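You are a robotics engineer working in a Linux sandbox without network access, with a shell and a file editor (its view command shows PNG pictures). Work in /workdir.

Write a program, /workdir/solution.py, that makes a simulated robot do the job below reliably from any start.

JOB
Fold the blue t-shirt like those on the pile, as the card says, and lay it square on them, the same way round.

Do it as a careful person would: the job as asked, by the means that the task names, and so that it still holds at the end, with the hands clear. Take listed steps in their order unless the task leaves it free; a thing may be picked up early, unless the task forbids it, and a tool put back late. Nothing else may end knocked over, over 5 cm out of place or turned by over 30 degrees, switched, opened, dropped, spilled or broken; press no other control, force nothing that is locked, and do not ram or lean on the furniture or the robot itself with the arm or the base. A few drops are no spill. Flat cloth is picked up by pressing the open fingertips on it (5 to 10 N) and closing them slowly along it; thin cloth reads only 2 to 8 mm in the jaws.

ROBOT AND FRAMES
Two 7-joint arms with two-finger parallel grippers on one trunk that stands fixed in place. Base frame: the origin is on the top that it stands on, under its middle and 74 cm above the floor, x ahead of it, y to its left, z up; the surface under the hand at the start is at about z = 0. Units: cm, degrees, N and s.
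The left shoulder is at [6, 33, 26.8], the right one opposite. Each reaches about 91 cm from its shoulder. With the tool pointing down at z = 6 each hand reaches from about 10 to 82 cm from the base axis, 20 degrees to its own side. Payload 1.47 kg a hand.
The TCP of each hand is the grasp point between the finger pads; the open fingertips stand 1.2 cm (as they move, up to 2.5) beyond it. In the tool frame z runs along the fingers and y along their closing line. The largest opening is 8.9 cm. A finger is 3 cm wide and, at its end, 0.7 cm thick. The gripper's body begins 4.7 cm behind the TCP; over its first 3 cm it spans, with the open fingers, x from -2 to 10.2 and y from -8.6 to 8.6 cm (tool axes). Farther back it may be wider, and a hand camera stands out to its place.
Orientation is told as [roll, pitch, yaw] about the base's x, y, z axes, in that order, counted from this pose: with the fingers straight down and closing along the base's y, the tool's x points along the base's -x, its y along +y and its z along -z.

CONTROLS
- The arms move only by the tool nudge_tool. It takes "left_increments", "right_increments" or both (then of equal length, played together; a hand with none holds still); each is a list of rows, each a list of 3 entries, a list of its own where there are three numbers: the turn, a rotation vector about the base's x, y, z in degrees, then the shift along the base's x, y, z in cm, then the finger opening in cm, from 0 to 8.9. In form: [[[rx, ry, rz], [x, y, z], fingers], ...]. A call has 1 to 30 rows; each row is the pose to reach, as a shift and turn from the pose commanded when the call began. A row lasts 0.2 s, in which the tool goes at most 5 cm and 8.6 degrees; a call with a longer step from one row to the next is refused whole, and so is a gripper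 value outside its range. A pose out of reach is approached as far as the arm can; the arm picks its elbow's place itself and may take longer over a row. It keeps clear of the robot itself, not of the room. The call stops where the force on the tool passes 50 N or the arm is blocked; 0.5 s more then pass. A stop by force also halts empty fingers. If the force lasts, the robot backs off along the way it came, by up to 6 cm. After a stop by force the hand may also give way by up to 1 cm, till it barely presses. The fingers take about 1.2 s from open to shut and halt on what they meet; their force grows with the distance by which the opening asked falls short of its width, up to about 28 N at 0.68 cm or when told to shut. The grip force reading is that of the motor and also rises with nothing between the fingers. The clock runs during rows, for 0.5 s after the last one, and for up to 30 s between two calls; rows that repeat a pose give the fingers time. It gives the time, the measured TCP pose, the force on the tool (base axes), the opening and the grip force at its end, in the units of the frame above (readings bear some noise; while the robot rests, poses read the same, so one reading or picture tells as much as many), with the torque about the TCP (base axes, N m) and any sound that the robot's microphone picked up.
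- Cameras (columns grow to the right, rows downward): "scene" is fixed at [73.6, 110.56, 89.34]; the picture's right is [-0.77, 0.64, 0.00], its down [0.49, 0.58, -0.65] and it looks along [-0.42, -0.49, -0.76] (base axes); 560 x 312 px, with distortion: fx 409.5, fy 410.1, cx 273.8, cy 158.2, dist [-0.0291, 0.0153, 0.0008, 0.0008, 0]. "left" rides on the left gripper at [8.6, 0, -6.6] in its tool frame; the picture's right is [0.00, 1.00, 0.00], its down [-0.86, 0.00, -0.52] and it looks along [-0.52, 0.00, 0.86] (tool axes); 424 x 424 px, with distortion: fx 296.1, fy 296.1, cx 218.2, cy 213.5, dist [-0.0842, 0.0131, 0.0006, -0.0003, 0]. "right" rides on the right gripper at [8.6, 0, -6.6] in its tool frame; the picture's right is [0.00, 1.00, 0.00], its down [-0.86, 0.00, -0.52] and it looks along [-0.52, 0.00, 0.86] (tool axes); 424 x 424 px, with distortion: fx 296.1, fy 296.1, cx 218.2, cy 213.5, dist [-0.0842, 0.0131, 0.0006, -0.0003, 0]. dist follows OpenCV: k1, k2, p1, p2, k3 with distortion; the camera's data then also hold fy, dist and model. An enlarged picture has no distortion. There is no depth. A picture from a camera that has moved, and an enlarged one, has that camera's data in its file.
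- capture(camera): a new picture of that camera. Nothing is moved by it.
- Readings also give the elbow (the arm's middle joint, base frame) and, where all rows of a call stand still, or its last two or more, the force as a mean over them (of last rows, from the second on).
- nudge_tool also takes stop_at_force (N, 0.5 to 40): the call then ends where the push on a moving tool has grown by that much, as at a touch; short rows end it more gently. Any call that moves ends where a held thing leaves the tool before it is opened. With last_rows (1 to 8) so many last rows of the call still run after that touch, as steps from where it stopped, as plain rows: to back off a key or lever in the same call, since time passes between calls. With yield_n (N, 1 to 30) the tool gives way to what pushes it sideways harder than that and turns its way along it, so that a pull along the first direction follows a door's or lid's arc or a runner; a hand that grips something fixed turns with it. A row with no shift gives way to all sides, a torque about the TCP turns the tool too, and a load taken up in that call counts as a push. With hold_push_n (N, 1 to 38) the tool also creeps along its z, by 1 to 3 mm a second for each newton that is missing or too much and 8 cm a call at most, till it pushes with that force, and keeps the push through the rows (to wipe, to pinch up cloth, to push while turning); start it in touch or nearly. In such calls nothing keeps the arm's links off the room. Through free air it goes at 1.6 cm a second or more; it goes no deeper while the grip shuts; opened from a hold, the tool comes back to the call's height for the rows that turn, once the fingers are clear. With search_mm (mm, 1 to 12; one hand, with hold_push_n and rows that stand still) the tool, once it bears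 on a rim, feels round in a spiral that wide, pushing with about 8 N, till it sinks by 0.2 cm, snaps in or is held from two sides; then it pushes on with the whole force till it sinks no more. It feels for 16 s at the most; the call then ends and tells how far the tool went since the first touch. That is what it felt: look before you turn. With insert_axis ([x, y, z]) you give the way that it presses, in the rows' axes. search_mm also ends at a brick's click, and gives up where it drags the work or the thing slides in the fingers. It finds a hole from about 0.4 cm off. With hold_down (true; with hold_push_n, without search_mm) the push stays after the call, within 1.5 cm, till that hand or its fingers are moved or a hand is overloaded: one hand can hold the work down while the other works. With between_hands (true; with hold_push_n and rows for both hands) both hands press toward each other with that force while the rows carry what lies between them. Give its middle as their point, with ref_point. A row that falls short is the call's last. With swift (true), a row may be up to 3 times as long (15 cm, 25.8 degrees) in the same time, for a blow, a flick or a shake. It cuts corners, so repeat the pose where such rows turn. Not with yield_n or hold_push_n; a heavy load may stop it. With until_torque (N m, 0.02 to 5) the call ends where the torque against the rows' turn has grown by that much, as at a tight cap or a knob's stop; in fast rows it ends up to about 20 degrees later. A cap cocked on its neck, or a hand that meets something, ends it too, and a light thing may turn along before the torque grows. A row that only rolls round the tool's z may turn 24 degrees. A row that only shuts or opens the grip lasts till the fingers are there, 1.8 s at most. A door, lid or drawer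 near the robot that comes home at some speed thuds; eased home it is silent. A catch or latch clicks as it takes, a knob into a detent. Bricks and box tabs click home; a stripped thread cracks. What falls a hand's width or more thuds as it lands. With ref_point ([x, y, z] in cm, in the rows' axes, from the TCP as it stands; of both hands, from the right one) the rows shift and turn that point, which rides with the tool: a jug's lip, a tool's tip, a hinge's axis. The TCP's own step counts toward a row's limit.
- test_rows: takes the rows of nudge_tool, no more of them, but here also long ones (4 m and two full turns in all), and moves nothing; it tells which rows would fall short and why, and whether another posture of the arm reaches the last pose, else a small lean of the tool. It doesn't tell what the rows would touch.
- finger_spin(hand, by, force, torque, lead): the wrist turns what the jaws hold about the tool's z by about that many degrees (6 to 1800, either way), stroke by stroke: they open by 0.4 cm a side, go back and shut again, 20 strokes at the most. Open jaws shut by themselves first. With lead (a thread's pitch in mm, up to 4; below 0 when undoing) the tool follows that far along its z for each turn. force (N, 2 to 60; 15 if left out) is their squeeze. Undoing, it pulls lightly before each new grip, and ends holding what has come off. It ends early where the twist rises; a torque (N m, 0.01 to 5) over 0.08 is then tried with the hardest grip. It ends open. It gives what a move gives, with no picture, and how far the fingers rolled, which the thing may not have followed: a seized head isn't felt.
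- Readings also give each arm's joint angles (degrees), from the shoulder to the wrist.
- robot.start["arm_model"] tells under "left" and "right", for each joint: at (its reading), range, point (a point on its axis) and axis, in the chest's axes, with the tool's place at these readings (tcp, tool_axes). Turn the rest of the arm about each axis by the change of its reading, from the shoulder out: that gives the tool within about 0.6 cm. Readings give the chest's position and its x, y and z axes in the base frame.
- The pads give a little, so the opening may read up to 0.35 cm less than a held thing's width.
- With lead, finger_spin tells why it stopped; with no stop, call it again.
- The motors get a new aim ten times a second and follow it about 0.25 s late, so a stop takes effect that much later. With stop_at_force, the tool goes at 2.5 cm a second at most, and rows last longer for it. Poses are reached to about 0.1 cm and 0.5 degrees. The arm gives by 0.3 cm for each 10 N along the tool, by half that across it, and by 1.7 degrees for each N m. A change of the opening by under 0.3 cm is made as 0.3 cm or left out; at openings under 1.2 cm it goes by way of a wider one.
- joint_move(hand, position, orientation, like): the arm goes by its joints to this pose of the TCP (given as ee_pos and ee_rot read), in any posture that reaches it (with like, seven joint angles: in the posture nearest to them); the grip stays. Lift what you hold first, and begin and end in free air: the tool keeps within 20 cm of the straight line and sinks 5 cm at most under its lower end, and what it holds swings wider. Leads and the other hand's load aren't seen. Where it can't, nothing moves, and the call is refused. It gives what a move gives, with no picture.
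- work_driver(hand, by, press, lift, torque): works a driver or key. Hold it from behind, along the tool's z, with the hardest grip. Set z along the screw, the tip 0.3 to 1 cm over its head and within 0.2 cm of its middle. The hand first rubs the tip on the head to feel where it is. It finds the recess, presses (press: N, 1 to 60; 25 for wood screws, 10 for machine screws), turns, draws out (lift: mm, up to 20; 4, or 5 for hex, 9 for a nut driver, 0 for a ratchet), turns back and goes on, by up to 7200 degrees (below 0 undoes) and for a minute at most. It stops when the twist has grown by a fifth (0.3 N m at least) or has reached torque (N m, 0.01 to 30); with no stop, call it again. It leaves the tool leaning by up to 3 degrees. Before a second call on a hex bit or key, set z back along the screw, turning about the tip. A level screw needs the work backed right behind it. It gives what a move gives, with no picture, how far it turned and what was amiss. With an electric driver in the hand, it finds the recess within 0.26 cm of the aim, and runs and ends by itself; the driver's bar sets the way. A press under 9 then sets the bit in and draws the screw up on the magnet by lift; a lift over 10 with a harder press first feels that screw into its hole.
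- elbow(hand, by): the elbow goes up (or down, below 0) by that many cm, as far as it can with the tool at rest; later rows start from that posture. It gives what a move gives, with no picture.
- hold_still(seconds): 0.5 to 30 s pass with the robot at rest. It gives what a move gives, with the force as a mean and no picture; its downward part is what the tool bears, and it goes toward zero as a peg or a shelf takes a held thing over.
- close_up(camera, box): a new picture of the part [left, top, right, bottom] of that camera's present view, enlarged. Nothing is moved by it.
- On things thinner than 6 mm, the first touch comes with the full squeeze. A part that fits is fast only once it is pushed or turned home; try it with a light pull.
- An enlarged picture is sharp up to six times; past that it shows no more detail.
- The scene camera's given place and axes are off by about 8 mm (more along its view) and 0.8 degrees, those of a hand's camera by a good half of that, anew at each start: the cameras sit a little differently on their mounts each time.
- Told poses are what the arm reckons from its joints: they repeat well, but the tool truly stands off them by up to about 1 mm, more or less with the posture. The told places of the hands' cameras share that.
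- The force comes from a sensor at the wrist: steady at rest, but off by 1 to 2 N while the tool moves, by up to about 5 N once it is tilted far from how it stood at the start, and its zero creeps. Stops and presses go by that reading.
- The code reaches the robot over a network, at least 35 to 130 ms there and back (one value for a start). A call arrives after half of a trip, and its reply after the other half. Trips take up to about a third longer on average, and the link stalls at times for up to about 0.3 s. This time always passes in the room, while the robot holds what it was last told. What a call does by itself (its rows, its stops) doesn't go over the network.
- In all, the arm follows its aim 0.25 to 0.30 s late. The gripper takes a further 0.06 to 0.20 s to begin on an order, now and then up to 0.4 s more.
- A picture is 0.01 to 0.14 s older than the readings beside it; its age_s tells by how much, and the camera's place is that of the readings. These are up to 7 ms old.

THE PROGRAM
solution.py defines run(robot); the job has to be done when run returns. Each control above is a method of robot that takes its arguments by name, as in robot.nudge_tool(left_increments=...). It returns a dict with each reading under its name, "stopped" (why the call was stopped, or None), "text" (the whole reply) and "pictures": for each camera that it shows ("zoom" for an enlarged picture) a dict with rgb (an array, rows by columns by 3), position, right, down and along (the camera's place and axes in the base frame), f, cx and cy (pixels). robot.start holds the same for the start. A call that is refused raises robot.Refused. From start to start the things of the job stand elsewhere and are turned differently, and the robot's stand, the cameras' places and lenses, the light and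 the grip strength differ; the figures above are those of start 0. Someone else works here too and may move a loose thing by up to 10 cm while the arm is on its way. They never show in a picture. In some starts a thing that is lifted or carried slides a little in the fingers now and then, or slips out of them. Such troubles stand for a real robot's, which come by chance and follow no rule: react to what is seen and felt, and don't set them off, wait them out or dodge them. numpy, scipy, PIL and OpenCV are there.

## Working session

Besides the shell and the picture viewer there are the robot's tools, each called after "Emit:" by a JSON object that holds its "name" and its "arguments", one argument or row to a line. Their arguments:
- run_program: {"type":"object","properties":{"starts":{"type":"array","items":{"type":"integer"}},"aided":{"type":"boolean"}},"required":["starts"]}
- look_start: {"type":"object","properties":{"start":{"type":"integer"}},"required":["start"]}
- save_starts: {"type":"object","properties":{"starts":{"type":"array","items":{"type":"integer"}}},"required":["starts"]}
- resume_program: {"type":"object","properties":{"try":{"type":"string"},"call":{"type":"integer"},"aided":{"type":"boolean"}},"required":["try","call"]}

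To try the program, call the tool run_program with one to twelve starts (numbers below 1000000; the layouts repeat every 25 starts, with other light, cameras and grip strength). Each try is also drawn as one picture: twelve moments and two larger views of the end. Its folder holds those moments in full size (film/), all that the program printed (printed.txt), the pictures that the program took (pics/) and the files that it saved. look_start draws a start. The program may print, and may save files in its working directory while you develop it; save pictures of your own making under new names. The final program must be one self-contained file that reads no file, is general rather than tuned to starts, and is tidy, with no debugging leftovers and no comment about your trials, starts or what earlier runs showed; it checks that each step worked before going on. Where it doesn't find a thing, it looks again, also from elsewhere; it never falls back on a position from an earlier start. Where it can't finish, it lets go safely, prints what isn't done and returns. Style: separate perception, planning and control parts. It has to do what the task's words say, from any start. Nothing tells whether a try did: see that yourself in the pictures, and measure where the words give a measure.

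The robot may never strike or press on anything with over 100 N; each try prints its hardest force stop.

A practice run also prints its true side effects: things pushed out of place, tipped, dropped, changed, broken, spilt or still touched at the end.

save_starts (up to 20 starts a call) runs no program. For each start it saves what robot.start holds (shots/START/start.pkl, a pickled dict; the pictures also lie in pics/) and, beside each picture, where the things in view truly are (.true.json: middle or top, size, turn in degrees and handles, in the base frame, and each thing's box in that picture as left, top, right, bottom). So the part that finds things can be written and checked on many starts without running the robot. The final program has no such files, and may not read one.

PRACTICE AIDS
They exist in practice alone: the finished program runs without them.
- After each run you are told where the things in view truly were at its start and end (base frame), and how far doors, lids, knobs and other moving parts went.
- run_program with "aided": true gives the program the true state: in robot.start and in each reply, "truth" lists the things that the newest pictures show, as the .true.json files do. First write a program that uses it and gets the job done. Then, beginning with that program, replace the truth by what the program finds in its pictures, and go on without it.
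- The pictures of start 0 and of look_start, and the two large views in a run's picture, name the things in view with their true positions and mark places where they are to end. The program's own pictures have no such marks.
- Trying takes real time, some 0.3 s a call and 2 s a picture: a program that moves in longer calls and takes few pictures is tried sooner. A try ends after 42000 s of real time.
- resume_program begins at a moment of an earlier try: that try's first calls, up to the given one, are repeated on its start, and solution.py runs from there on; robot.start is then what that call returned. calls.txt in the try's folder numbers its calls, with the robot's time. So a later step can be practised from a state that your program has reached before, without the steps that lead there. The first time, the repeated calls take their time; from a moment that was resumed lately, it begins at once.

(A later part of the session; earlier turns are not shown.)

```bash
cd /workdir; cat src/c_plan.py src/d_control.py
```

```text
# ------------------------------------------------------------------ planning

class Aim:
    """Where a hand's shut fingertips go. Yaw is the side that its camera stands out to;
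    lean points to where the wrist stands and is as long as the tilt in degrees."""

    FIELDS = ("tip", "yaw", "opening", "lean")

    def __init__(self, tip=None, yaw=None, opening=None, lean=None):
        self.tip = None if tip is None else np.asarray(tip, float)
        self.lean = None if lean is None else np.zeros(2) + lean
        self.yaw, self.opening = yaw, opening

    def after(self, last):
        return Aim(*[getattr(last if getattr(self, name) is None else self, name) for name in self.FIELDS])

    def toward(self, other, share):
        return Aim(*[(1 - share) * getattr(self, name) + share * getattr(other, name) for name in self.FIELDS])


def both(left, right, **pace):
    return {"left": left, "right": right, **pace}


def other(hand):
    return HANDS[1 - HANDS.index(hand)]


def excess(amount):
    return max(0.0, float(amount))


class Site:
    """The table, with x toward its front edge and y along that edge toward the pile and on to the table's end."""

    def __init__(self, edge, end, pile, shoulders):
        self.edge, self.end = edge, end
        self.home = self.pile = pile
        self.shoulders = {hand: shoulders[hand][:2] for hand in HANDS}
        self.mast = -0.25 * (self.shoulders["left"] + self.shoulders["right"])
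        self.feet = np.array([self.mast, *self.shoulders.values()])
        self.bed = self.plan_bed()
        self.clearing = self.plan_clearing()
        self.stand = self.plan_stand()
        self.parking = self.plan_parking()

    def crowding(self, hand, xy):
        """By how much a hand there lacks room from the robot itself."""
        limits = ((self.shoulders[hand], 21.0), (self.shoulders[other(hand)], 15.0), (self.mast, MAST_ROOM))
        return sum(excess(limit - distance(xy, centre)) for centre, limit in limits)

    def room(self, points):
        """How near the robot's feet come to those points."""
        return np.linalg.norm(np.reshape(points, (-1, 1, 2)) - self.feet, axis=-1).min()

    def rubbing(self, line):
        return excess(7.0 - self.room(along(line)))

    def plan_bed(self):
        """Where the open shirt lies: along the table's edge, the collar away from the pile."""
        def cost(bed):
            spots = (("right", (-13, 6)), ("right", (12, 0)), ("left", (-13, 65)), ("left", (-12.5, 4)))
            rubbing = self.rubbing(bed.outer([[-FOLD_HALF - 1, 2], [-FOLD_HALF - 1, HEM_CORNER[1]]]))
            return (3 * sum(self.crowding(hand, bed.outer(spot)) for hand, spot in spots) + 12 * rubbing
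                    + 2.5 * bed.origin[0] + 0.1 * abs(bed.origin[1] + BED_LENGTH - self.home.origin[1]))

        return min((Placement([self.edge - inset, y], 0) for inset in np.arange(23.5, 26.1, 0.5)
                    for y in np.arange(min(12.0, self.end - BED_LENGTH - 3), -30, -0.5)), key=cost)

    def plan_parking(self):
        """Where the pile waits while the shirt needs the room."""
        clear = self.bed.origin[1] + BED_LENGTH
        if self.home.origin[1] > clear + 1:
            return self.home
        lane = max(self.home.origin[0] + 0.7, self.loading(self.stand).origin[0])
        return Placement([lane, min(clear + 3.5, self.end - 3)], 0)

    def plan_clearing(self):
        """Where the shirt is lifted by the right hand and its tail is within the left one's reach."""
        def cost(spot):
            return (self.crowding("left", spot - [10, 0]) + self.crowding("right", spot + TAIL_DRAG)
                    + excess(distance(spot, self.shoulders["right"]) - 66) + excess(spot[1] - self.bed.origin[1] - 48)
                    + 0.1 * abs(spot[1] - self.bed.origin[1] - 37))

        return min((np.array([self.edge - 20, y]) for y in range(-10, 60)), key=cost)

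    def plan_stand(self):
        """Where the folded shirt lies ready, so that both hands can draw it onto the pile beside it."""
        def cost(stand):
            pile = self.loading(stand)
            stretch = excess(distance(pile.outer([15.5, 12]), self.shoulders["right"]) - 76)
            rubbing = (self.rubbing(stand.outer([[-18, 8], [-18, -8], [-15, -14.5], [18, -14.5]]))
                       + self.rubbing(pile.outer([[-19.5, -14], [-19.5, 30]])))
            crowding = (self.crowding("right", stand.outer([3, -4])) + self.crowding("left", stand.outer([-9, 12]))
                        + self.crowding("left", pile.outer([-7, 12])))
            shift = pile.origin - self.home.origin
            return (stretch + 4 * (rubbing + crowding + excess(0.7 - shift[0])) + 0.5 * excess(shift[0] - 2)
                    + 0.1 * abs(shift[1]) + 0.15 * abs(pile.angle - self.home.angle))

        return min((Placement([self.edge - inset, y], angle) for inset in np.arange(18.5, 25)
                    for y in range(-20, 25) for angle in (0, 3, 6)), key=cost)

    @staticmethod
    def loading(parcel):
        """Where the pile has to be for a folded shirt that lies there."""
        return Placement(parcel.outer([0, LOADING_GAP]), parcel.angle)

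    @property
    def pile_start(self):
        return self.pile.outer(PILE_HALF * [[1, -1], [-1, -1]])[:, 1].min()

    def trail(self, hand):
        """Where that hand lifts the shirt clear of the table, and where it goes from there to lay the tail out."""
        if hand == "right":
            return self.clearing, self.clearing + TAIL_DRAG
        start = self.clearing - [0, 14]
        return start, start + TAIL_DRAG * [1, -1]

    def free_spot(self):
        """Where there is room to put the shirt down."""
        return np.array([self.edge - 21, min(self.clearing[1] - 5, self.pile_start - 19)])

    def floor(self, xy):
        """The highest thing that fingers can meet there."""
        return PILE_TOP if (abs(self.pile.inner(xy[:2])) - PILE_HALF).max() < 2.0 else 0.0

    def above(self, xy, height):
        return at(xy, self.floor(xy) + height)

    def rest(self, hand):
        """Where a hand waits, out of the other's way."""
        x, y = self.shoulders[hand]
        tip = [x + 22, y + 42, 46] if hand == "left" else [x + 31, min(y + 4, self.stand.origin[1] - 26), 35]
        return Aim(tip, 45, WIDE, 0)

    @staticmethod
    def lookout(xy, height, yaw=0.0):
        """Where the left hand's camera looks down on that spot."""
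        return Aim(at(xy, height), yaw, WIDE, -18 * heading(yaw))

    def overview(self, hand):
        """Where that hand's camera sees all of the open shirt."""
        if hand == "left":
            return Aim([self.edge - 21, self.bed.origin[1] + 40, 56], 0, WIDE, [-18, 7])
        return Aim([self.edge - 21, self.bed.origin[1] + 22, 52], 0, WIDE, [-18, -14])

    def grip(self, hand, xy, closing, opening=3.5):
        """A pinch on the table with the fingers closing along that bearing and the camera away from the arm."""
        xy = np.array([min(xy[0], self.edge - 1.7 - abs(heading(closing)[0])), xy[1]])
        outward = bearing(xy - self.shoulders[hand]) - (20 if hand == "right" else 0)
        return Aim(self.above(xy, 0), outward + wrap(closing + 90 - outward, 180), opening, 0)

    def corner_grip(self, hand, corner, closing=None):
        return self.grip(hand, corner.outer([-1.9, 0]), corner.angle if closing is None else closing, 4.0)


def loose_end(outline, site):
    """The corner of a heap that most likely is an end of the shirt: sharp, far out, and not over the table's edge."""
    def cost(corner):
        x = corner.origin[0]
        return corner.width - 2 * distance(corner.origin, outline.points.mean(0)) - 0.5 * x + 90 * (x > site.edge - 1)

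    return min(outline.corners(3.0), key=cost)


def tail_end(outline, way):
    """The corner that trails farthest that way; of two that lie about as far, the one farther in on the table."""
    corners = outline.corners()
    farthest = max(corners, key=lambda corner: way * corner.origin[1])
    rivals = [corner for corner in corners if way * (farthest.origin[1] - corner.origin[1]) < 9 and corner.width < 135]
    return min(rivals + [farthest], key=lambda corner: corner.origin[0])


def holding_up(site, width):
    """The hands that far apart, high before the table's edge."""
    middle = np.array([site.edge + 3, site.bed.origin[1] + 39, 56])
    return both(Aim(middle + [0, width / 2, 0], 90, lean=0), Aim(middle - [0, width / 2, 0], 90, lean=0))


def draping_path(site, span, slack):
    """What hangs between the hands comes to lie with its lowest part outermost and that much of its top in folds."""
    right = np.array([site.edge - DRAPE_INSET, site.bed.origin[1] + 5])
    left = right + [0, span - 1.5]
    outset = np.array([24, 0, 44]) + excess(29 - slack) * np.array([1, 0, -1])
    back = [0.4 * excess(slack - 30), 0]
    return [both(Aim(at(left, 0) + outset), Aim(at(right, 0) + outset)),
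            both(Aim(at(left, slack)), Aim(at(right, slack)), speed=16),
            both(Aim(site.above(left + back, 5)), Aim(at(right + back, 3)))]


def laying_path(site, span, overreach):
    """Held by a shoulder and the hem, the shirt hangs out before the table and is then drawn onto it over the edge.

    The overreach is how much farther out from the shirt's middle the hem is held; that part is laid back over it."""
    def held(x, z, hem=(0.0, 1.0), lean=0.0, **pace):
        y = site.bed.origin[1] + SHOULDER_GRIP[1]
        out, rise = overreach * np.array(hem)
        return both(Aim([x + out, y + np.sqrt(span ** 2 - out ** 2 - rise ** 2), z + rise], 90, lean=[lean, 0]),
                    Aim([x, y, z], 90, lean=0), **pace)

    fold = site.bed.origin[0] - FOLD_HALF + 1.5
    path = [held(site.edge + 8, 50), {"rows": 3}, held(site.edge + 7, 22), held(site.edge + 4, 5),
            held(fold + 8, 4.5, (0, 1.4), 8, speed=15), held(fold, 2.0, (0, 1.8), 14, speed=12)]
    if overreach:
        path += [held(fold, 1.8, hem, lean, speed=12) for hem, lean in (((0, 1), 14), ((0.6, 0.6), 7), ((0.85, 0.1), 0))]
    return path


def outer_ends(shirt, overreach):
    """Just inside the shoulder on the outer fold line, and just inside the hem that far beyond the line."""
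    across = shirt.hem.inner(shirt.corner)[1] + HEM_CORNER[0] - FOLD_GRIP - overreach
    return both(shirt.hem.outer([shirt.outline.extent(shirt.hem, 0, across) - 1.9, across]),
                shirt.collar.outer([FOLD_GRIP, 1.9 - shirt.outline.extent(shirt.collar, -90, FOLD_GRIP)]))


def turning_over(shirt, spots, folds):
    """Arcs that take the held spots of the shirt over its outer fold line."""
    path = []
    for angle in (50, 90, 130, 180):
        station = {"speed": 15.0, "rows": 3}
        for hand, (across, down) in spots.items():
            flap = (across - folds[hand] - 0.8) * heading(angle)
            station[hand] = Aim(at(shirt.outer([folds[hand] + 0.8 + flap[0], down]), max(2.2, 0.9 * flap[1] + 0.7)))
        path.append(station)
    return path


def rolling_over(shirt, spot, tip):
    """A low arc that takes the sleeve, held at that spot short of its tip, over the outer fold line."""
    across, down = spot
    end = 0.8 * (tip - across) - 5.4
    return [{"right": Aim(at(shirt.outer([across + share * (end - across), down]), height)), "speed": 13.0}
            for share, height in ((0.08, 6), (0.4, 10), (0.72, 9), (0.94, 5.5), (1.0, 3))]


def turning_path(site, start, goal):
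    """Places on the folded shirt's way, with its turn made clear of the robot's feet and the table's edge."""
    def cost(spot):
        return (excess(31 - site.room(spot)) + 0.5 * excess(spot[0] - site.edge + 23)
                + 0.1 * (distance(start.origin, spot) + distance(spot, goal.origin)))

    spot = min(goal.origin + lattice((-8, 1), (0, 40), 1.0).reshape(-1, 2), key=cost)
    if abs(wrap(goal.angle - start.angle)) < 20:
        return [start, start.toward(goal, 1.0)]
    turning = [Placement(spot, start.toward(goal, share).angle) for share in (0.05, 0.35, 0.7, 1.04)]
    return [start, *turning, Placement(goal.origin, turning[-1].angle)]


def next_push(site):
    """The side of the pile to push on, as the way from its middle to that side, and how far to move it."""
    pile = site.pile
    shift = pile.inner(site.home.origin)
    axis = int(abs(shift[1]) > min(3.0, abs(shift[0])))
    shift[1 - axis] = np.clip(shift[1 - axis], -0.15 * abs(shift[axis]), 0.15 * abs(shift[axis]))
    side = -np.sign(shift[axis]) * PILE_HALF[axis] * pile.axes[axis]
    shift = shift @ pile.axes
    if site.rubbing(pile.outer(-PILE_HALF) + np.array([[0, 0], shift])):
        shift[0] = max(shift[0], 0.0)
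    return side, shift


def shoulder_spots(site, strip):
    """Where the hands take the strip by its shoulders: as near its sides as the robot's mast allows."""
    def spot(across):
        return np.array([across, 1.9 - strip.outline.extent(strip, -90, across)])

    inner, outer = strip.sides([7])[0] - [1.9, 1.6]
    shift = min(np.arange(0, 2.6, 0.25),
                key=lambda shift: excess(MAST_ROOM - distance(strip.outer(spot(shift - inner)), site.mast)))
    return both(spot(shift - inner), spot(outer))


def folding_line(site, strip, middle, travel):
    """Where the lifted shoulders are drawn back to, so that the hands can carry them all the way over."""
    def cost(line):
        inner, outer = line.outer([[-FOLD_HALF, 0], [FOLD_HALF, 0]])
        left, right = site.shoulders["left"], site.shoulders["right"]
        onward = travel * line.axes[1]
        crowding = (excess(7.5 - distance(inner, site.mast)) + excess(14 - distance(inner, right))
                    + excess(16 - distance(outer, right)))
        strain = excess(distance(outer + onward, right) - 74) + excess(20.5 - distance(inner + onward, left))
        return 4 * crowding + strain + 0.3 * abs(line.origin - middle).sum()

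    origins = [middle + [x, y] @ strip.axes for x in range(0, 6) for y in range(-32, 0)]
    return min((Placement(origin, bearing(strip.hem - origin) - 90) for origin in origins), key=cost)


def two_handed(frame, spots, height, lean, speed):
    """Both hands at their spots in that frame, leaning along its y."""
    return {**{hand: Aim(at(frame.outer(spot), height), frame.angle, lean=lean * frame.axes[1])
               for hand, spot in spots.items()}, "speed": speed}


def drawing_back(start, line, spots):
    """The shoulders are raised, drawn taut and taken back to the folding line."""
    taut = {hand: spot * [1.03, 1] for hand, spot in spots.items()}
    return [two_handed(start, taut, 5, 10, 12), two_handed(start.toward(line, 0.1), taut, 15, 45, 12),
            two_handed(line, taut, 17, 45, 12)]


def carrying_over(site, line, spots, travel):
    """The shoulders go over to the hem, so high that the half that lies on the table is not dragged along."""
    def held(gone, height, lean, speed):
        turned = {hand: spot * [1, 1 - 2 * gone / travel] + [0, gone] for hand, spot in spots.items()}
        return two_handed(line, turned, height, lean, speed)

    landing = 25 if line.inner(site.shoulders["left"])[1] < travel else 8
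    return [held(12, 17, 65, 18), held(travel - 26, 17.5, 35, 18), held(travel - 8.5, 18.5, landing, 18), {"rows": 2},
            held(travel - 2.5, 10, landing, 12), held(travel, 2, landing, 12)]


def stroking_collar(parcel, height):
    """Two fingertips side by side brush from the chest out over the collar."""
    def aim(beyond, z):
        return {"left": Aim(at(parcel.outer(parcel.mark.origin - [beyond, 0]), z), parcel.angle + 180, 6.5, 0)}

    return [aim(5, 12), aim(5, 5), *[{**aim(beyond, height), "speed": 9.0} for beyond in (8, 20)], aim(21, 12)]


def towing(parcel, pile, spots):
    """The held side is raised so high that little of the shirt rubs on the pile, and is laid on the pile's far side.

    The goal allows for how the cloth shifts as the fingers let go."""
    goal = Placement(pile.outer([-0.8, -0.8]), pile.angle - 2.8)

    def short_of_goal(back):
        return Placement(goal.outer([0, -back]), goal.angle)

    places = ((parcel, 8), (parcel.toward(goal, 0.25), 17), (parcel.toward(goal, 0.55), 19),
              (short_of_goal(5.8), 18), (short_of_goal(1.8), 11), (goal, PILE_TOP + 2.2))
    return [two_handed(frame, spots, height, 8, 13) for frame, height in places]


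# ------------------------------------------------------------------- control

class Arms:
    """Both arms, moved by their fingertips in the working frame."""

    FINGER = 2.5
    HAND_LENGTH = 27.2
    WRIST_OFFSET = 7.6
    WRIST_RANGE = (19.0, 62.5)

    def __init__(self, robot):
        self.robot = robot
        self.state = robot.start
        self.model = robot.start["arm_model"]
        self.aims = {}
        self.camera_bias = {}
        self.set_frame(0.0)

    def set_frame(self, angle):
        for aim in self.aims.values():
            aim.tip = spin(self.angle - angle).apply(aim.tip)
            aim.lean = spin(self.angle - angle).apply(at(aim.lean, 0))[:2]
            aim.yaw += self.angle - angle
        self.angle = angle
        self.to_base = spin(angle)
        chest = np.array(self.state["chest position"])
        self.shoulders = {hand: spin(-angle).apply(chest + self.model[hand]["point"][0]) for hand in HANDS}

    def call(self, name, **arguments):
        try:
            reply = getattr(self.robot, name)(**arguments)
        except self.robot.Refused as refusal:
            raise Trouble(f"{name} was refused: {refusal}")
        if "left_ee_pos" in reply:
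            self.state = reply
        return reply

    def picture(self, camera):
        data = self.call("capture", camera=camera)["pictures"][camera]
        return Picture(data, self.to_base.inv(), self.camera_bias.get(camera, (0.0, 0.0)))

    def measured(self, hand):
        return (np.array(self.state[hand + "_ee_pos"], float),
                Rotation.from_euler("xyz", self.state[hand + "_ee_rot"], degrees=True))

    def tip(self, hand):
        position, turn = self.measured(hand)
        return self.to_base.inv().apply(position - self.FINGER * turn.apply(UP))

    def holds(self, hand, thickness=0.09):
        return self.aims[hand].opening == 0 and self.state[hand + "_opening"] > thickness

    def holding(self):
        return [hand for hand in HANDS if self.holds(hand)]

    def contorted(self, hand):
        angles = self.state[hand + "_joint angles"]
        return max(abs(angles[2]), abs(angles[4])) > 25

    def azimuth(self, hand, xy):
        return bearing(self.to_base.apply(at(xy, 0) - self.shoulders[hand])) - self.angle

    def leaning(self, hand, aim):
        """The hand's turn: as asked, but leaning as far as the arm's reach and the trunk demand."""
        turn = Rotation.from_rotvec(np.cross(UP, at(aim.lean, 0)), degrees=True) * spin(aim.yaw + 180)
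        ahead = at(heading(-self.angle), 0)
        own_side = self.to_base.apply(aim.tip)[1] * (1 if hand == "left" else -1)
        lacking = np.interp(own_side, (-3, 4), (15, 7)) - (aim.tip + self.HAND_LENGTH * turn.apply(UP)) @ ahead
        crowding = np.clip(lacking / self.HAND_LENGTH, 0, 0.7)
        turn = Rotation.from_rotvec(np.cross(UP, ahead) * np.arcsin(crowding)) * turn
        offset = aim.tip - self.shoulders[hand]
        hinge = np.cross(unit(at(offset, 0)), UP)
        angles = np.radians(np.arange(-40, 110, 0.5))
        backs = Rotation.from_rotvec(angles[:, None] * hinge).apply(turn.apply(UP))
        wrists = offset + self.HAND_LENGTH * backs + self.WRIST_OFFSET * np.cross(hinge, backs)
        stretch = np.linalg.norm(wrists, axis=1)
        excess = np.maximum(0, np.maximum(self.WRIST_RANGE[0] - stretch, stretch - self.WRIST_RANGE[1]))
        excess += np.maximum(0, 12.0 - wrists @ unit(at(offset, 0)))
        return Rotation.from_rotvec(angles[np.argmin(excess + 5.0 * abs(angles))] * hinge) * turn

    def levelled(self, hand, aim):
        """The aim, turned as little as it takes for both fingertips of a leaning hand to touch."""
        def cost(yaw):
            tilt = abs(self.leaning(hand, Aim(yaw=yaw, lean=0).after(aim)).apply([0, 1, 0])[2])
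            return 1000 * max(0.0, tilt - 0.1) + abs(yaw - aim.yaw)

        return Aim(yaw=min(aim.yaw + np.arange(-90, 91, 10), key=cost)).after(aim)

    def pose(self, hand, aim):
        turn = self.to_base * self.leaning(hand, aim)
        return self.to_base.apply(aim.tip) + self.FINGER * turn.apply(UP), turn

    def swing(self, hand, aim):
        """Take an empty hand there by its joints, elbow up and wrist in the middle of its range."""
        position, turn = self.pose(hand, aim)
        sense = np.sign(self.model[hand]["axis"][0][2])
        azimuth = self.azimuth(hand, aim.tip)
        like = [sense * (azimuth + self.angle), -15, 0, 90, 0, 80, sense * wrap(azimuth - aim.yaw)]
        self.call("joint_move", hand=hand, position=position.tolist(),
                  orientation=turn.as_euler("xyz", degrees=True).tolist(), like=[float(q) for q in like])
        self.aims[hand] = aim

    def relax(self, hand, aim=None):
        """Bring the arm into its usual posture, where it stands or at that aim, if it finds a way there."""
        try:
            self.swing(hand, aim or self.aims[hand])
        except Trouble:
            pass

    def leg(self, starts, goals, speed, least_rows):
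        """Position, turn and aim of each hand, row by row from the starts to the goals."""
        longest = max(np.linalg.norm(goals[hand].tip - starts[hand].tip) for hand in goals)
        count = max(least_rows, int(np.ceil(longest / (0.2 * speed))))

        def poses(share):
            aims = {hand: starts[hand].toward(goals[hand], share) for hand in goals}
            return {hand: (*self.pose(hand, aim), aim) for hand, aim in aims.items()}

        rows, last = [], poses(0.0)
        for index in range(1, count + 1):
            following = poses(index / count)
            turns = {hand: (following[hand][1] * last[hand][1].inv()).as_rotvec() for hand in goals}
            parts = int(np.ceil(max(max(np.linalg.norm(following[hand][0] - last[hand][0]) / 4.8,
                                        np.degrees(np.linalg.norm(turns[hand])) / 8.0, 0.1) for hand in goals)))
            for share in np.arange(1, parts + 1) / parts:
                rows.append({hand: ((1 - share) * last[hand][0] + share * following[hand][0],
                                    Rotation.from_rotvec(share * turns[hand]) * last[hand][1],
                                    following[hand][2]) for hand in goals})
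            last = following
        return rows

    def move(self, *stations, **options):
        """Go through the stations: dicts of an Aim for each hand that moves, with speed (cm/s) or rows."""
        hands = [hand for hand in HANDS if any(hand in station for station in stations)]
        aims, rows = {hand: self.aims[hand] for hand in hands}, []
        for station in stations:
            goals = {hand: station.get(hand, Aim()).after(aims[hand]) for hand in hands}
            rows += self.leg(aims, goals, station.get("speed", 22.0), station.get("rows", 1))
            aims = goals
        origins = {hand: self.measured(hand) for hand in hands}
        stopped = None
        while rows and not stopped:
            rows = self.lead_in(origins, rows[0]) + rows
            batch, rows = rows[:30], rows[30:]
            increments = {hand + "_increments": [
                [(row[hand][1] * origins[hand][1].inv()).as_rotvec(degrees=True).tolist(),
                 (row[hand][0] - origins[hand][0]).tolist(), float(np.clip(row[hand][2].opening, 0, WIDE))]
                for row in batch] for hand in hands}
            stopped = self.call("nudge_tool", **increments, **options)["stopped"]
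            for hand in hands:
                on_track = distance(self.measured(hand)[0], batch[-1][hand][0]) < 0.8
                origins[hand] = batch[-1][hand][:2] if on_track else self.measured(hand)
                if stopped:
                    aims[hand] = Aim(opening=aims[hand].opening).after(self.reached(hand, batch))
        for hand in hands:
            astray = stopped or distance(self.tip(hand), aims[hand].tip) > 1.5
            self.aims[hand] = Aim(self.tip(hand)).after(aims[hand]) if astray else aims[hand]
        return stopped

    def reached(self, hand, rows):
        """The aim of the row at which the hand stands."""
        position, turn = self.measured(hand)
        return min((row[hand] for row in rows),
                   key=lambda pose: distance(pose[0], position) + 20 * (pose[1] * turn.inv()).magnitude())[2]

    @staticmethod
    def lead_in(origins, row):
        """Rows that bridge the gap if the hands stand too far from the first row."""
        turns = {hand: (row[hand][1] * turn.inv()).as_rotvec() for hand, (_, turn) in origins.items()}
        parts = int(np.ceil(max(max(np.linalg.norm(row[hand][0] - origins[hand][0]) / 4.98,
                                    np.degrees(np.linalg.norm(turns[hand])) / 8.55) for hand in origins)))
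        return [{hand: (position + (row[hand][0] - position) * index / parts,
                        Rotation.from_rotvec(turns[hand] * index / parts) * turn, row[hand][2])
                 for hand, (position, turn) in origins.items()} for index in range(1, parts)]
```

```bash
cd /workdir; cat src/e_job.py
```

```text
class Job:
    """The steps of the job, each checked before the next."""

    def __init__(self, robot):
        self.arms = Arms(robot)
        self.site = None
        self.outline = None
        self.on_pile = False
        self.pile_under_top = Placement([0, 0], 0)

    # -- looking

    def survey(self):
        """Find the pile, the table's edge and its end; two views of the pile tell how the camera sits."""
        arms = self.arms
        arms.swing("right", Aim([36, -40, 35], 0, WIDE, 0))
        for spot, yaw in (([37, 40], 15), ([25, 58], 15), ([45, 25], 0), ([40, 55], -30)):
            arms.swing("left", Aim(at(spot, 58), yaw, WIDE, -31 * heading(yaw)))
            pile = find_pile(arms.picture("left")) or find_pile(arms.picture("scene"))
            if pile is None:
                continue
            sightings = []
            for turn in (120, 0):
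                self.go({"left": Site.lookout(pile.outer(PRINT_ON_PILE), 56, pile.angle + turn)})
                sightings.append(find_pile(arms.picture("left"), pile.origin))
            if all(sightings):
                shift = (sightings[0].origin - sightings[1].origin) @ pile.axes.T
                bias = np.linalg.solve(Placement([0, 0], 120).axes.T - np.eye(2), shift)
                arms.camera_bias["left"] = bias * (np.linalg.norm(bias) < 2)
            picture = arms.picture("left")
            pile = find_pile(picture, pile.origin)
            edge = pile and find_edge(picture, pile, (17, 45), (-50, 25))
            if edge:
                break
        else:
            raise Trouble("the pile and the table's edge were not found")
        room = free_run(picture, Placement(pile.origin, edge.angle + 90), (21, 50))
        frame = Placement([0, 0], edge.angle)
        pile = Placement(frame.inner(pile.origin), pile.angle - edge.angle)
        arms.set_frame(edge.angle)
        self.site = Site(frame.inner(edge.origin)[0], pile.origin[1] + room, pile, arms.shoulders)

    def view_from(self, lookout, hand="left"):
        """A picture of that hand's camera. The other hand makes way unless it holds the shirt."""
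        arms, idle = self.arms, other(hand)
        self.go({hand: lookout} if arms.holds(idle) else {hand: lookout, idle: self.site.rest(idle)})
        for arm in HANDS:
            if arms.contorted(arm) and not arms.holds(arm):
                arms.relax(arm)
        if distance(arms.tip(hand), lookout.tip) > 8:
            raise Trouble(f"the {hand} hand has no room to look")
        return arms.picture(hand)

    def look(self, height=0.5, lookout=None, hand="left"):
        """The shirt's outline on the bare table."""
        site = self.site
        picture = self.view_from(lookout or site.overview(hand), hand)
        self.outline = TopView(picture, site.edge, (site.bed.origin[1] - 35, site.pile_start - 0.4), height).cloth()
        return self.outline

    def look_at_heap(self):
        """A near view of the shirt, wherever it lies on the table. If no hand sees it there, it may be on the pile."""
        for hand in HANDS:
            try:
                heap = self.look(hand=hand).points.mean(0)
            except Trouble:
                continue
            return self.look(0.5, Site.lookout([self.site.edge - 22, heap[1]], 46))
        self.on_pile = True
        raise Trouble("the shirt is not in view")

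    def look_at_pile(self, expected):
        for shift, height in ((0, 50), (-18, 58), (12, 58)):
            top = find_pile(self.view_from(Site.lookout(expected + [0, shift], height)), expected)
            if top:
                self.site.pile = Placement(top.outer(self.pile_under_top.origin), top.angle + self.pile_under_top.angle)
                return self.site.pile
        raise Trouble("the pile is not in view")

    def look_at_stack(self, height):
        site = self.site
        picture = self.view_from(Site.lookout(site.pile.origin, 52))
        return TopView(picture, site.edge + 3, site.pile.origin[1] + np.array([-26, 26]), height).cloth()

    # -- handling

    def go(self, *stations):
        stopped = self.arms.move(*stations)
        if stopped:
            raise Trouble(stopped)

    def carry(self, *stations):
        self.go(*stations)
        for hand in HANDS:
            if self.arms.aims[hand].opening == 0 and not self.arms.holds(hand):
                raise Trouble(f"the {hand} hand has no cloth in it")

    def touch(self, grips, force, approach=14.0):
        arms = self.arms
        grips = {hand: arms.levelled(hand, grip) for hand, grip in grips.items()}
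        self.go({hand: Aim(grip.tip + approach * UP).after(grip) for hand, grip in grips.items()},
                {hand: Aim(grip.tip + 2.2 * UP) for hand, grip in grips.items()})
        for hand, grip in grips.items():
            if distance(arms.tip(hand)[:2], grip.tip[:2]) > 1.5:
                raise Trouble(f"the {hand} hand does not get there")
            arms.move({hand: Aim(at(grip.tip, -1.5)), "speed": 2.5}, stop_at_force=force)

    def pinch(self, grips, least=both(0.15, 0.15)):
        """Pinch up at least that much cloth; a hand that gets less tries again farther in."""
        arms = self.arms
        for approach in (14.0, 4.0, 4.0):
            self.touch(grips, 5.0, approach)
            self.go({hand: Aim(arms.aims[hand].tip - 0.14 * UP) for hand in grips},
                    {hand: Aim(opening=0) for hand in grips})
            grips = {hand: Aim(grip.tip + at(self.outline.inward(grip.tip[:2]), 0)).after(grip)
                     for hand, grip in grips.items() if not arms.holds(hand, least[hand])}
            if not grips:
                return
            self.go({hand: Aim(arms.aims[hand].tip + 0.5 * UP, opening=grip.opening) for hand, grip in grips.items()})
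        raise Trouble("the fingers get no hold of the cloth")

    def held_spots(self, frame):
        return {hand: frame.inner(self.arms.tip(hand)[:2]) for hand in HANDS}

    def release(self, wipes):
        """Let go, stroking the pinched edge flat on the way out."""
        ends = {hand: self.arms.aims[hand].tip + at(wipe, 0) for hand, wipe in wipes.items()}
        ends = {hand: at(end, max(end[2], self.site.floor(end) + 1.5)) for hand, end in ends.items()}
        self.go({hand: Aim(opening=2.5) for hand in ends},
                {**{hand: Aim(end) for hand, end in ends.items()}, "speed": 8.0},
                {hand: Aim(end + 12 * UP) for hand, end in ends.items()})

    def slide(self, hand, places, spot):
        """Press two fingertips on that spot of a flat thing and slide it from the first place through the others."""
        arms, start = self.arms, places[0]
        self.touch({hand: Aim(self.site.above(start.outer(spot), 0), start.angle + 90, WIDE, 0)}, 3.5)
        yaw, height = arms.aims[hand].yaw, arms.tip(hand)[2]
        arms.move({hand: Aim(), "rows": 3},
                  *[{hand: Aim(at(place.outer(spot), height), yaw + place.angle - start.angle), "speed": 11.0, "rows": 3}
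                    for place in places[1:]], hold_push_n=7.0)
        lifted = {hand: Aim(at(arms.tip(hand), 14))}
        if arms.move(lifted):
            self.go(lifted)

    def put_down(self):
        """Lay whatever the hands still hold on the bare table, and take them away."""
        arms, site = self.arms, self.site
        holding = arms.holding()
        if len(holding) == 2:
            middle = at(site.free_spot(), 40)
            arms.move({hand: Aim(at(arms.tip(hand), 40)) for hand in HANDS},
                      both(Aim(middle + [0, 16, 0], lean=0), Aim(middle - [0, 16, 0], lean=0)))
        for hand in HANDS:
            if hand not in holding[:1]:
                self.withdraw(hand)
        for hand in holding[:1]:
            self.on_pile = False
            spot = site.free_spot()
            arms.move({hand: Aim(at(arms.tip(hand), 62), lean=0)}, {hand: Aim(at(spot - [0, 24], 74))},
                      {"rows": 3}, {hand: Aim(at(spot, 46))}, {hand: Aim(at(spot + [0, 14], 6))})
            self.withdraw(hand)

    def withdraw(self, hand):
        tip = self.arms.tip(hand)
        self.arms.move({hand: Aim(at(tip, max(tip[2], self.site.floor(tip) + 1)), opening=4.0)},
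                       {hand: Aim(at(tip, max(tip[2], 25)))}, {hand: self.site.rest(hand)})

    def take_off_pile(self):
        """Lift a shirt that lies badly off the pile: by what hangs over most, or else by its chest."""
        site = self.site
        self.on_pile = False
        self.outline = self.look_at_stack(PILE_TOP)
        overhang = (abs(site.pile.inner(self.outline.rim)) - PILE_HALF).max(1)
        spot = self.outline.rim[overhang.argmax()]
        spot = spot + 2 * self.outline.inward(spot) if overhang.max() > 8 else site.pile.outer([-12, 0])
        self.pinch({"left": site.grip("left", spot, site.pile.angle + 90, 4.5)})
        self.put_down()

    # -- making room

    def slide_pile(self, goal):
        pile = self.look_at_pile(self.site.pile.origin)
        for _ in range(4):
            if distance(pile.origin, goal.origin) < 1.6:
                return
            self.slide("left", [pile, goal], [-0.5, -3])
            pile = self.look_at_pile(goal.origin)
        raise Trouble("the pile does not slide")

    def push_pile_home(self):
        """With the fingertips against the lowest shirt's side, so that the top one is left as it lies."""
        site = self.site
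        for _ in range(6):
            if distance(site.pile.origin, site.home.origin) < 2.8:
                return
            side, shift = next_push(site)
            behind = unit(side)
            start = site.pile.origin + side + 4.7 * behind
            end = start - 4 * behind + shift
            self.go({"left": Aim(at(start, 16), 45 + wrap(bearing(side) - 45, 180), WIDE, 15 * behind)},
                    {"left": Aim(at(start, -0.5)), "speed": 12.0}, {"left": Aim(at(end, -0.5)), "speed": 8.0},
                    {"left": Aim(at(end + 3 * behind, 0))}, {"left": Aim(at(end + 3 * behind, 14))})
            self.look_at_pile(site.pile.origin + shift)
        raise Trouble("pushing does not get it there")

    # -- opening the heap

    def take_end(self, corner):
        """The right hand takes a corner; the left one fetches it first if it lies too far off."""
        site = self.site
        if distance(corner.origin, site.shoulders["right"]) > 82 or site.crowding("right", corner.origin) > 3:
            spot = np.array([site.edge - 18, site.clearing[1] - 12])
            self.go({"right": site.rest("right")})
            self.pinch({"left": site.corner_grip("left", corner)})
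            self.carry({"left": Aim(at(corner.origin, 20))}, {"left": Aim(at(spot + [0, 8], 30))},
                       {"left": Aim(at(spot, 2))})
            self.release({"left": (0, -3)})
            corner = min(self.look().corners(), key=lambda found: distance(found.origin, spot))
        self.go({"left": site.rest("left")})
        self.pinch({"right": site.corner_grip("right", corner)})

    def take_tail(self, holder):
        """The shirt hangs out from that hand and trails on the table; the other one takes its far end."""
        site, free = self.site, other(holder)
        start, end = site.trail(holder)
        way, tip = np.sign(start[1] - end[1]), self.arms.tip(holder)
        self.carry({holder: Aim(at((tip[:2] + start) / 2, max(tip[2], 22)))})
        for height in (48, 29):
            self.carry({free: site.rest(free)}, {holder: Aim(at(start, height + 32), 90, lean=0)},
                       {"rows": 4}, {holder: Aim(at(end, height)), "speed": 18})
            tail = tail_end(self.look(hand=free), way)
            if way * (tail.origin[1] - end[1]) > 12:
                break
        self.pinch({free: site.corner_grip(free, tail)})

    def spread(self, slack=None):
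        """Raise both held points and draw them gently apart. Gives the length of cloth between them."""
        arms, site = self.arms, self.site
        self.carry({hand: Aim(at(arms.tip(hand), max(arms.tip(hand)[2], 16))) for hand in HANDS},
                   holding_up(site, slack or np.clip(distance(arms.tip("left"), arms.tip("right")), 40, 56)))
        arms.move({**holding_up(site, 80), "speed": 2.5}, stop_at_force=2.0)
        if len(arms.holding()) < 2:
            raise Trouble("the shirt slipped out while it was spread")
        return distance(arms.tip("left"), arms.tip("right"))

    def drape(self, span, slack):
        """Lay what hangs between the hands on the table. The right hand lets go and looks."""
        self.carry(*draping_path(self.site, span, slack))
        self.release({"right": (0, -2)})
        return Drape(self.look(hand="right"), self.site.edge - DRAPE_INSET, span)

    def regrip(self, drape, slack):
        """Take hold of two better points of the draped shirt. Gives the slack that the next drape needs."""
        site = self.site
        if drape.reach < 11 and slack > 12:
            self.pinch({"right": site.corner_grip("right", drape.dropped)})
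            return 12
        if drape.right_sleeve and not drape.hem:
            self.pinch({"right": site.corner_grip("right", drape.lowest)})
            return 37
        self.release({"left": (0, 0)})
        if drape.hem:
            self.pinch(both(site.corner_grip("left", drape.hem[1], 90), site.corner_grip("right", drape.dropped)))
            return 29
        if drape.left_sleeve:
            self.pinch(both(site.corner_grip("left", drape.lowest), site.corner_grip("right", drape.dropped)))
            return 37
        self.take_end(drape.lowest)
        self.take_tail("right")
        return 32

    def take_by_side(self):
        """From any two points, regrip till the right hand has a shoulder and the left the very corner of the hem.

        Under both sleeves hangs the whole hem. Under a sleeve and the opposite hem corner hangs the other
        sleeve, with its shoulder and the collar."""
        slack, by_hem = 32, False
        for _ in range(10):
            self.mind_time()
            span = self.spread()
            diagonal = by_hem or span > 76.5
            drape = self.drape(span, min(slack, 29) if diagonal else slack)
            if diagonal and drape.left_sleeve:
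                shirt = drape.left_sleeve
                self.pinch({"right": Aim(at(shirt.outer(SHOULDER_GRIP), 0), shirt.angle + 90, 3.5, 0)})
                return self.spread()
            slack, by_hem = self.regrip(drape, slack), bool(drape.hem)
        raise Trouble("the shirt does not come untangled")

    def lay_out(self, span, overreach):
        """Draw the shirt onto the table; the side that lies beyond the hands comes to lie on top."""
        self.carry(*laying_path(self.site, span, overreach))
        self.release({"left": (2.5 if overreach else -1.5, 0), "right": (-1.5, 0)})
        shirt = OpenShirt(self.look(), self.site.bed)
        if shirt.miss > 2.5 or shirt.skew > 8:
            raise Trouble("the shirt does not lie open")
        return shirt

    def turn_over(self, shirt, overreach):
        """Lift the open shirt by its outer side and lay it out on its other face."""
        ends = outer_ends(shirt, overreach)
        self.pinch({hand: self.site.grip(hand, end, shirt.angle) for hand, end in ends.items()})
        self.carry({hand: Aim(at(end - [4, 0], 16)) for hand, end in ends.items()},
                   {hand: Aim(at(end - [4, 0], 44)) for hand, end in ends.items()})
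        length = distance(*ends.values())
        return self.lay_out(np.clip(self.spread(length) - 1, length + 0.5, length + 4), overreach)

    def open_out(self):
        """Bring the shirt to lie open, back up, with its inner side and sleeve folded in.

        Held by the hem's corner, front and back hang together; only the last turn is made on the fold line."""
        shirt = self.lay_out(min(self.take_by_side() - 1, 63), CORNER_OVERREACH)
        for _ in range(4):
            front_up = shirt.outline.shows_print()
            shirt = self.turn_over(shirt, 0.0 if front_up else CORNER_OVERREACH)
            if front_up and shirt.lies_true() and not shirt.outline.shows_print():
                return shirt
        raise Trouble("the shirt does not come to lie flat on its front")

    # -- folding

    def fold_outer_side(self, shirt):
        """Turn the outer side in by its hem corner and its sleeve's root; that draws the sleeve onto the table.

        The left hand keeps the hem corner in place till the sleeve is folded in as well."""
        site = self.site
        grips = {"left": site.grip("left", shirt.corner - [1.7, 1.8] @ shirt.axes, shirt.angle),
                 "right": site.grip("right", shirt.outer([22.5, 12]), shirt.angle)}
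        if min(shirt.inner(grip.tip[:2])[0] for grip in grips.values()) < FOLD_HALF + 4:
            raise Trouble("the outer side does not lie on the table")
        folds = {"left": STRIP_WIDTH - shirt.outline.extent(shirt, 180, -60) + 1.1,
                 "right": 0.75 * STRIP_WIDTH - 0.5 * shirt.outline.extent(shirt, 180, -12) + 2.6}
        self.pinch(grips)
        self.carry(*turning_over(shirt, self.held_spots(shirt), folds))
        self.release({"right": -2 * shirt.axes[0]})
        outline = self.look(1.0, hand="right")
        self.fold_outer_sleeve(shirt, outline)
        surplus = outline.extent(shirt, 0, 61) + outline.extent(shirt, 180, -61) - STRIP_WIDTH
        if surplus > 1:
            shift = at(min(1.5 * surplus, 6) * shirt.axes[0], 0)
            self.carry({"left": Aim(self.arms.aims["left"].tip - shift), "speed": 8.0})
        self.release({"left": -2.5 * shirt.axes[0]})
        return Strip(self.look(1.0), site.bed)

    def fold_outer_sleeve(self, shirt, outline):
        """Roll what sticks out of the sleeve over onto the back."""
        site = self.site
        shirt = Placement(find_collar(outline, site.bed, (-10, 9))[0].origin, shirt.angle)
        reach, down = find_sleeve_tip(outline, shirt, site.edge)
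        if reach > FOLD_HALF + 2:
            self.pinch({"right": site.grip("right", shirt.outer([reach - 1.6, down]), shirt.angle)})
            self.carry(*rolling_over(shirt, self.held_spots(shirt)["right"], reach))
            self.release({"right": -4.5 * shirt.axes[0]})

    def fold_across(self, strip):
        """Carry the shoulders over to the hem, so that the hem ends up behind and the front on top."""
        arms, site = self.arms, self.site
        widths = strip.sides(range(8, 62, 3)).sum(1)
        if widths.max() > 31.3 or widths.min() < 25:
            raise Trouble("the sides are not folded in evenly")
        flat = arms.picture("scene")
        self.pinch({hand: Aim(at(strip.outer(spot), 0), strip.angle, 3.8, 0)
                    for hand, spot in shoulder_spots(site, strip).items()}, both(0.25, 0.25))
        start = Placement((arms.tip("left") + arms.tip("right"))[:2] / 2, strip.angle)
        across, down = strip.inner(start.origin)
        travel = 2 * (FOLD_LENGTH - down) - FOLD_LOSS
        line = folding_line(site, strip, start.origin, travel)
        self.carry(*drawing_back(start, line, self.held_spots(start)))

        trailing = strip.inner(line.origin)[1] + np.array([37, 50])
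        middle = np.diff(strip.sides(np.arange(*trailing, 2))).mean() / 2
        drift = sideways_shift(flat, arms.picture("scene"), strip, trailing)
        line = Placement(line.origin, bearing(strip.outer([across + middle + drift - 0.3, trailing.mean()]) - line.origin) - 90)
        self.carry(*carrying_over(site, line, self.held_spots(line), travel))
        self.release({hand: 5 * line.axes[1] for hand in HANDS})

    def finish_parcel(self):
        """Stroke the collar out if it still lies turned back, and measure the folded shirt."""
        parcel = Parcel(self.look(1.5))
        for height in (1.9, 1.3):
            if not parcel.shows_collar():
                self.go(*stroking_collar(parcel, height))
                parcel = Parcel(self.look(1.5))
        if not parcel.shows_collar() or abs(parcel.size - FOLDED_SIZE).max() > 2.2 or parcel.bulge() > 1.45:
            raise Trouble("the shirt is not folded neatly and to size")
        return parcel

    # -- putting it on the pile

    def turn_round(self, parcel):
        """Slide the folded shirt to its stand, turning it the way round of the pile."""
        stand = self.site.stand
        for _ in range(4):
            self.go({"left": self.site.rest("left")})
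            self.arms.relax("right", Aim(at(parcel.origin, 18), parcel.angle + 90, WIDE, 0))
            self.slide("right", turning_path(self.site, parcel, stand), [3, -2])
            parcel = Parcel(self.look(1.5, Site.lookout(stand.origin, 48)))
            if abs(wrap(stand.angle - parcel.angle)) < 7 and distance(stand.origin, parcel.origin) < 2.5:
                return parcel
        raise Trouble("the folded shirt did not turn")

    def stack(self, parcel):
        """Tow the folded shirt up onto the pile by both ends of the side next to it, with all layers in the grip."""
        pile = self.site.pile
        hem = 2 * parcel.size[0] - HEM_CORNER[1] + 2
        lengthwise = {"left": hem + 3.0 - parcel.size[0] / 2, "right": parcel.size[0] / 2 - 2.6}
        spots = {hand: np.array([x, parcel.outline.extent(parcel, 90, -x) - 1.9]) for hand, x in lengthwise.items()}
        self.pinch({hand: Aim(at(parcel.outer(spot), 0.8), parcel.angle, 4.5, 8 * parcel.axes[1])
                    for hand, spot in spots.items()}, both(0.65, 0.5))
        self.on_pile = True
        self.carry(*towing(parcel, pile, self.held_spots(parcel)))
        self.release({hand: 1.5 * pile.axes[1] for hand in HANDS})

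    def check_stack(self, parcel, bare_pile):
        pile = self.site.pile
        stack = self.look_at_stack(PILE_TOP + 1.0)
        place = parcel.placed_on(bare_pile, stack)
        signs = np.array([[1, 1], [1, -1], [-1, -1], [-1, 1]])
        misses = pile.inner(place.outer(signs * parcel.size / 2)) - signs * FOLDED_SIZE / 2
        if max(abs(misses).max(), (abs(pile.inner(stack.rim)) - FOLDED_SIZE / 2).max()) > 2.4:
            raise Trouble("the shirt does not lie square on the pile")
        top = self.look_at_pile(pile.origin)
        self.pile_under_top = Placement(top.inner(pile.origin), pile.angle - top.angle)
        self.site.pile = pile

    # -- the whole job

    def pick_up(self):
        """Take the shirt by two ends. A hand that still has it after a slip of the other keeps its hold."""
        site, holding = self.site, self.arms.holding()
        if len(holding) == 1 and distance(site.pile.origin, site.parking.origin) < 2 and not self.on_pile:
            self.withdraw(other(holding[0]))
            return self.take_tail(holding[0])
        self.put_down()
        if self.on_pile:
            self.take_off_pile()
        self.slide_pile(site.parking)
        self.take_end(loose_end(self.look_at_heap(), site))
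        self.take_tail("right")

    def attempt(self):
        site = self.site
        self.pick_up()
        self.fold_across(self.fold_outer_side(self.open_out()))
        parcel = self.turn_round(self.finish_parcel())
        self.slide_pile(site.loading(parcel))
        bare_pile = self.look_at_stack(PILE_TOP)
        self.stack(parcel)
        self.check_stack(parcel, bare_pile)

    def mind_time(self):
        if self.arms.state["clock"] > TIME_LIMIT:
            raise TimeUp("time is up")

    def fold_and_stack(self):
        """Whenever a step fails, the shirt is taken up and opened out anew."""
        for count in range(ATTEMPTS):
            self.mind_time()
            try:
                return self.attempt()
            except Trouble as trouble:
                print(f"Attempt {count + 1} failed: {trouble}.")
        raise Trouble("no attempt worked")

    def tidy_up(self):
        """Let go of everything, bring the pile back to its place and take the hands away."""
        if self.arms.holding():
            self.put_down()
        try:
            if self.on_pile:
                self.push_pile_home()
            else:
                self.slide_pile(self.site.home)
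        finally:
            for hand in HANDS:
                self.withdraw(hand)


def run(robot):
    job = Job(robot)
    try:
        job.survey()
        job.fold_and_stack()
    except (Trouble, TimeUp) as reason:
        print(f"Not done: the shirt does not lie neatly folded on the pile ({reason}).")
    try:
        if job.site:
            job.tidy_up()
    except Trouble as reason:
        print(f"Not done: the pile may not be back in its place ({reason}).")
```

```bash
cd /workdir; python dev/tv.py 7 0.75 'drape|tail' '035_start25' '035_start70' '035_start98'; cat dev/tv.py | head -60
```

```text
# tv.py COLS SCALE PATTERN RUNS : top views with outlines and true corners
from lib import *
import types
cols,k,pat=int(sys.argv[1]),float(sys.argv[2]),sys.argv[3]; ims=[];names=[]
for d in [x for g in sys.argv[4:] for x in sorted(glob.glob('/workdir/runs/'+g))]:
    m=re.search(r'site .*> <\[ *(\S+) +(\S+?) *\]',open(d+'/log.txt').read()); y0=float(m.group(2)) if m else 6
    for f in sorted(glob.glob(d+'/top_*.npz')):
        if not re.search(pat,os.path.basename(f)): continue
        z=np.load(f); v=types.SimpleNamespace(rgb=z['rgb'].astype(float),STEP=0.25); h,w=v.rgb.shape[:2]
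        v.xy=lattice((0,h*.25),(0,w*.25),.25)+z['o']; yr=(y0-10,y0+80)
        if w<290: yr=(v.xy[0,0,1],v.xy[0,-1,1])
        D=Draw(v,yr,k); D.outline(types.SimpleNamespace(mask=z['mask']))
        for p,t in zip(z['P'],['hA','hB','tB','tA','n']): D.dot(p,(255,255,255),t,2)
        ims.append(D.im); names.append(d.split('start')[-1]+' '+os.path.basename(f)[4:-4])
mont(ims,cols,'/workdir/v/a.png',names)
```

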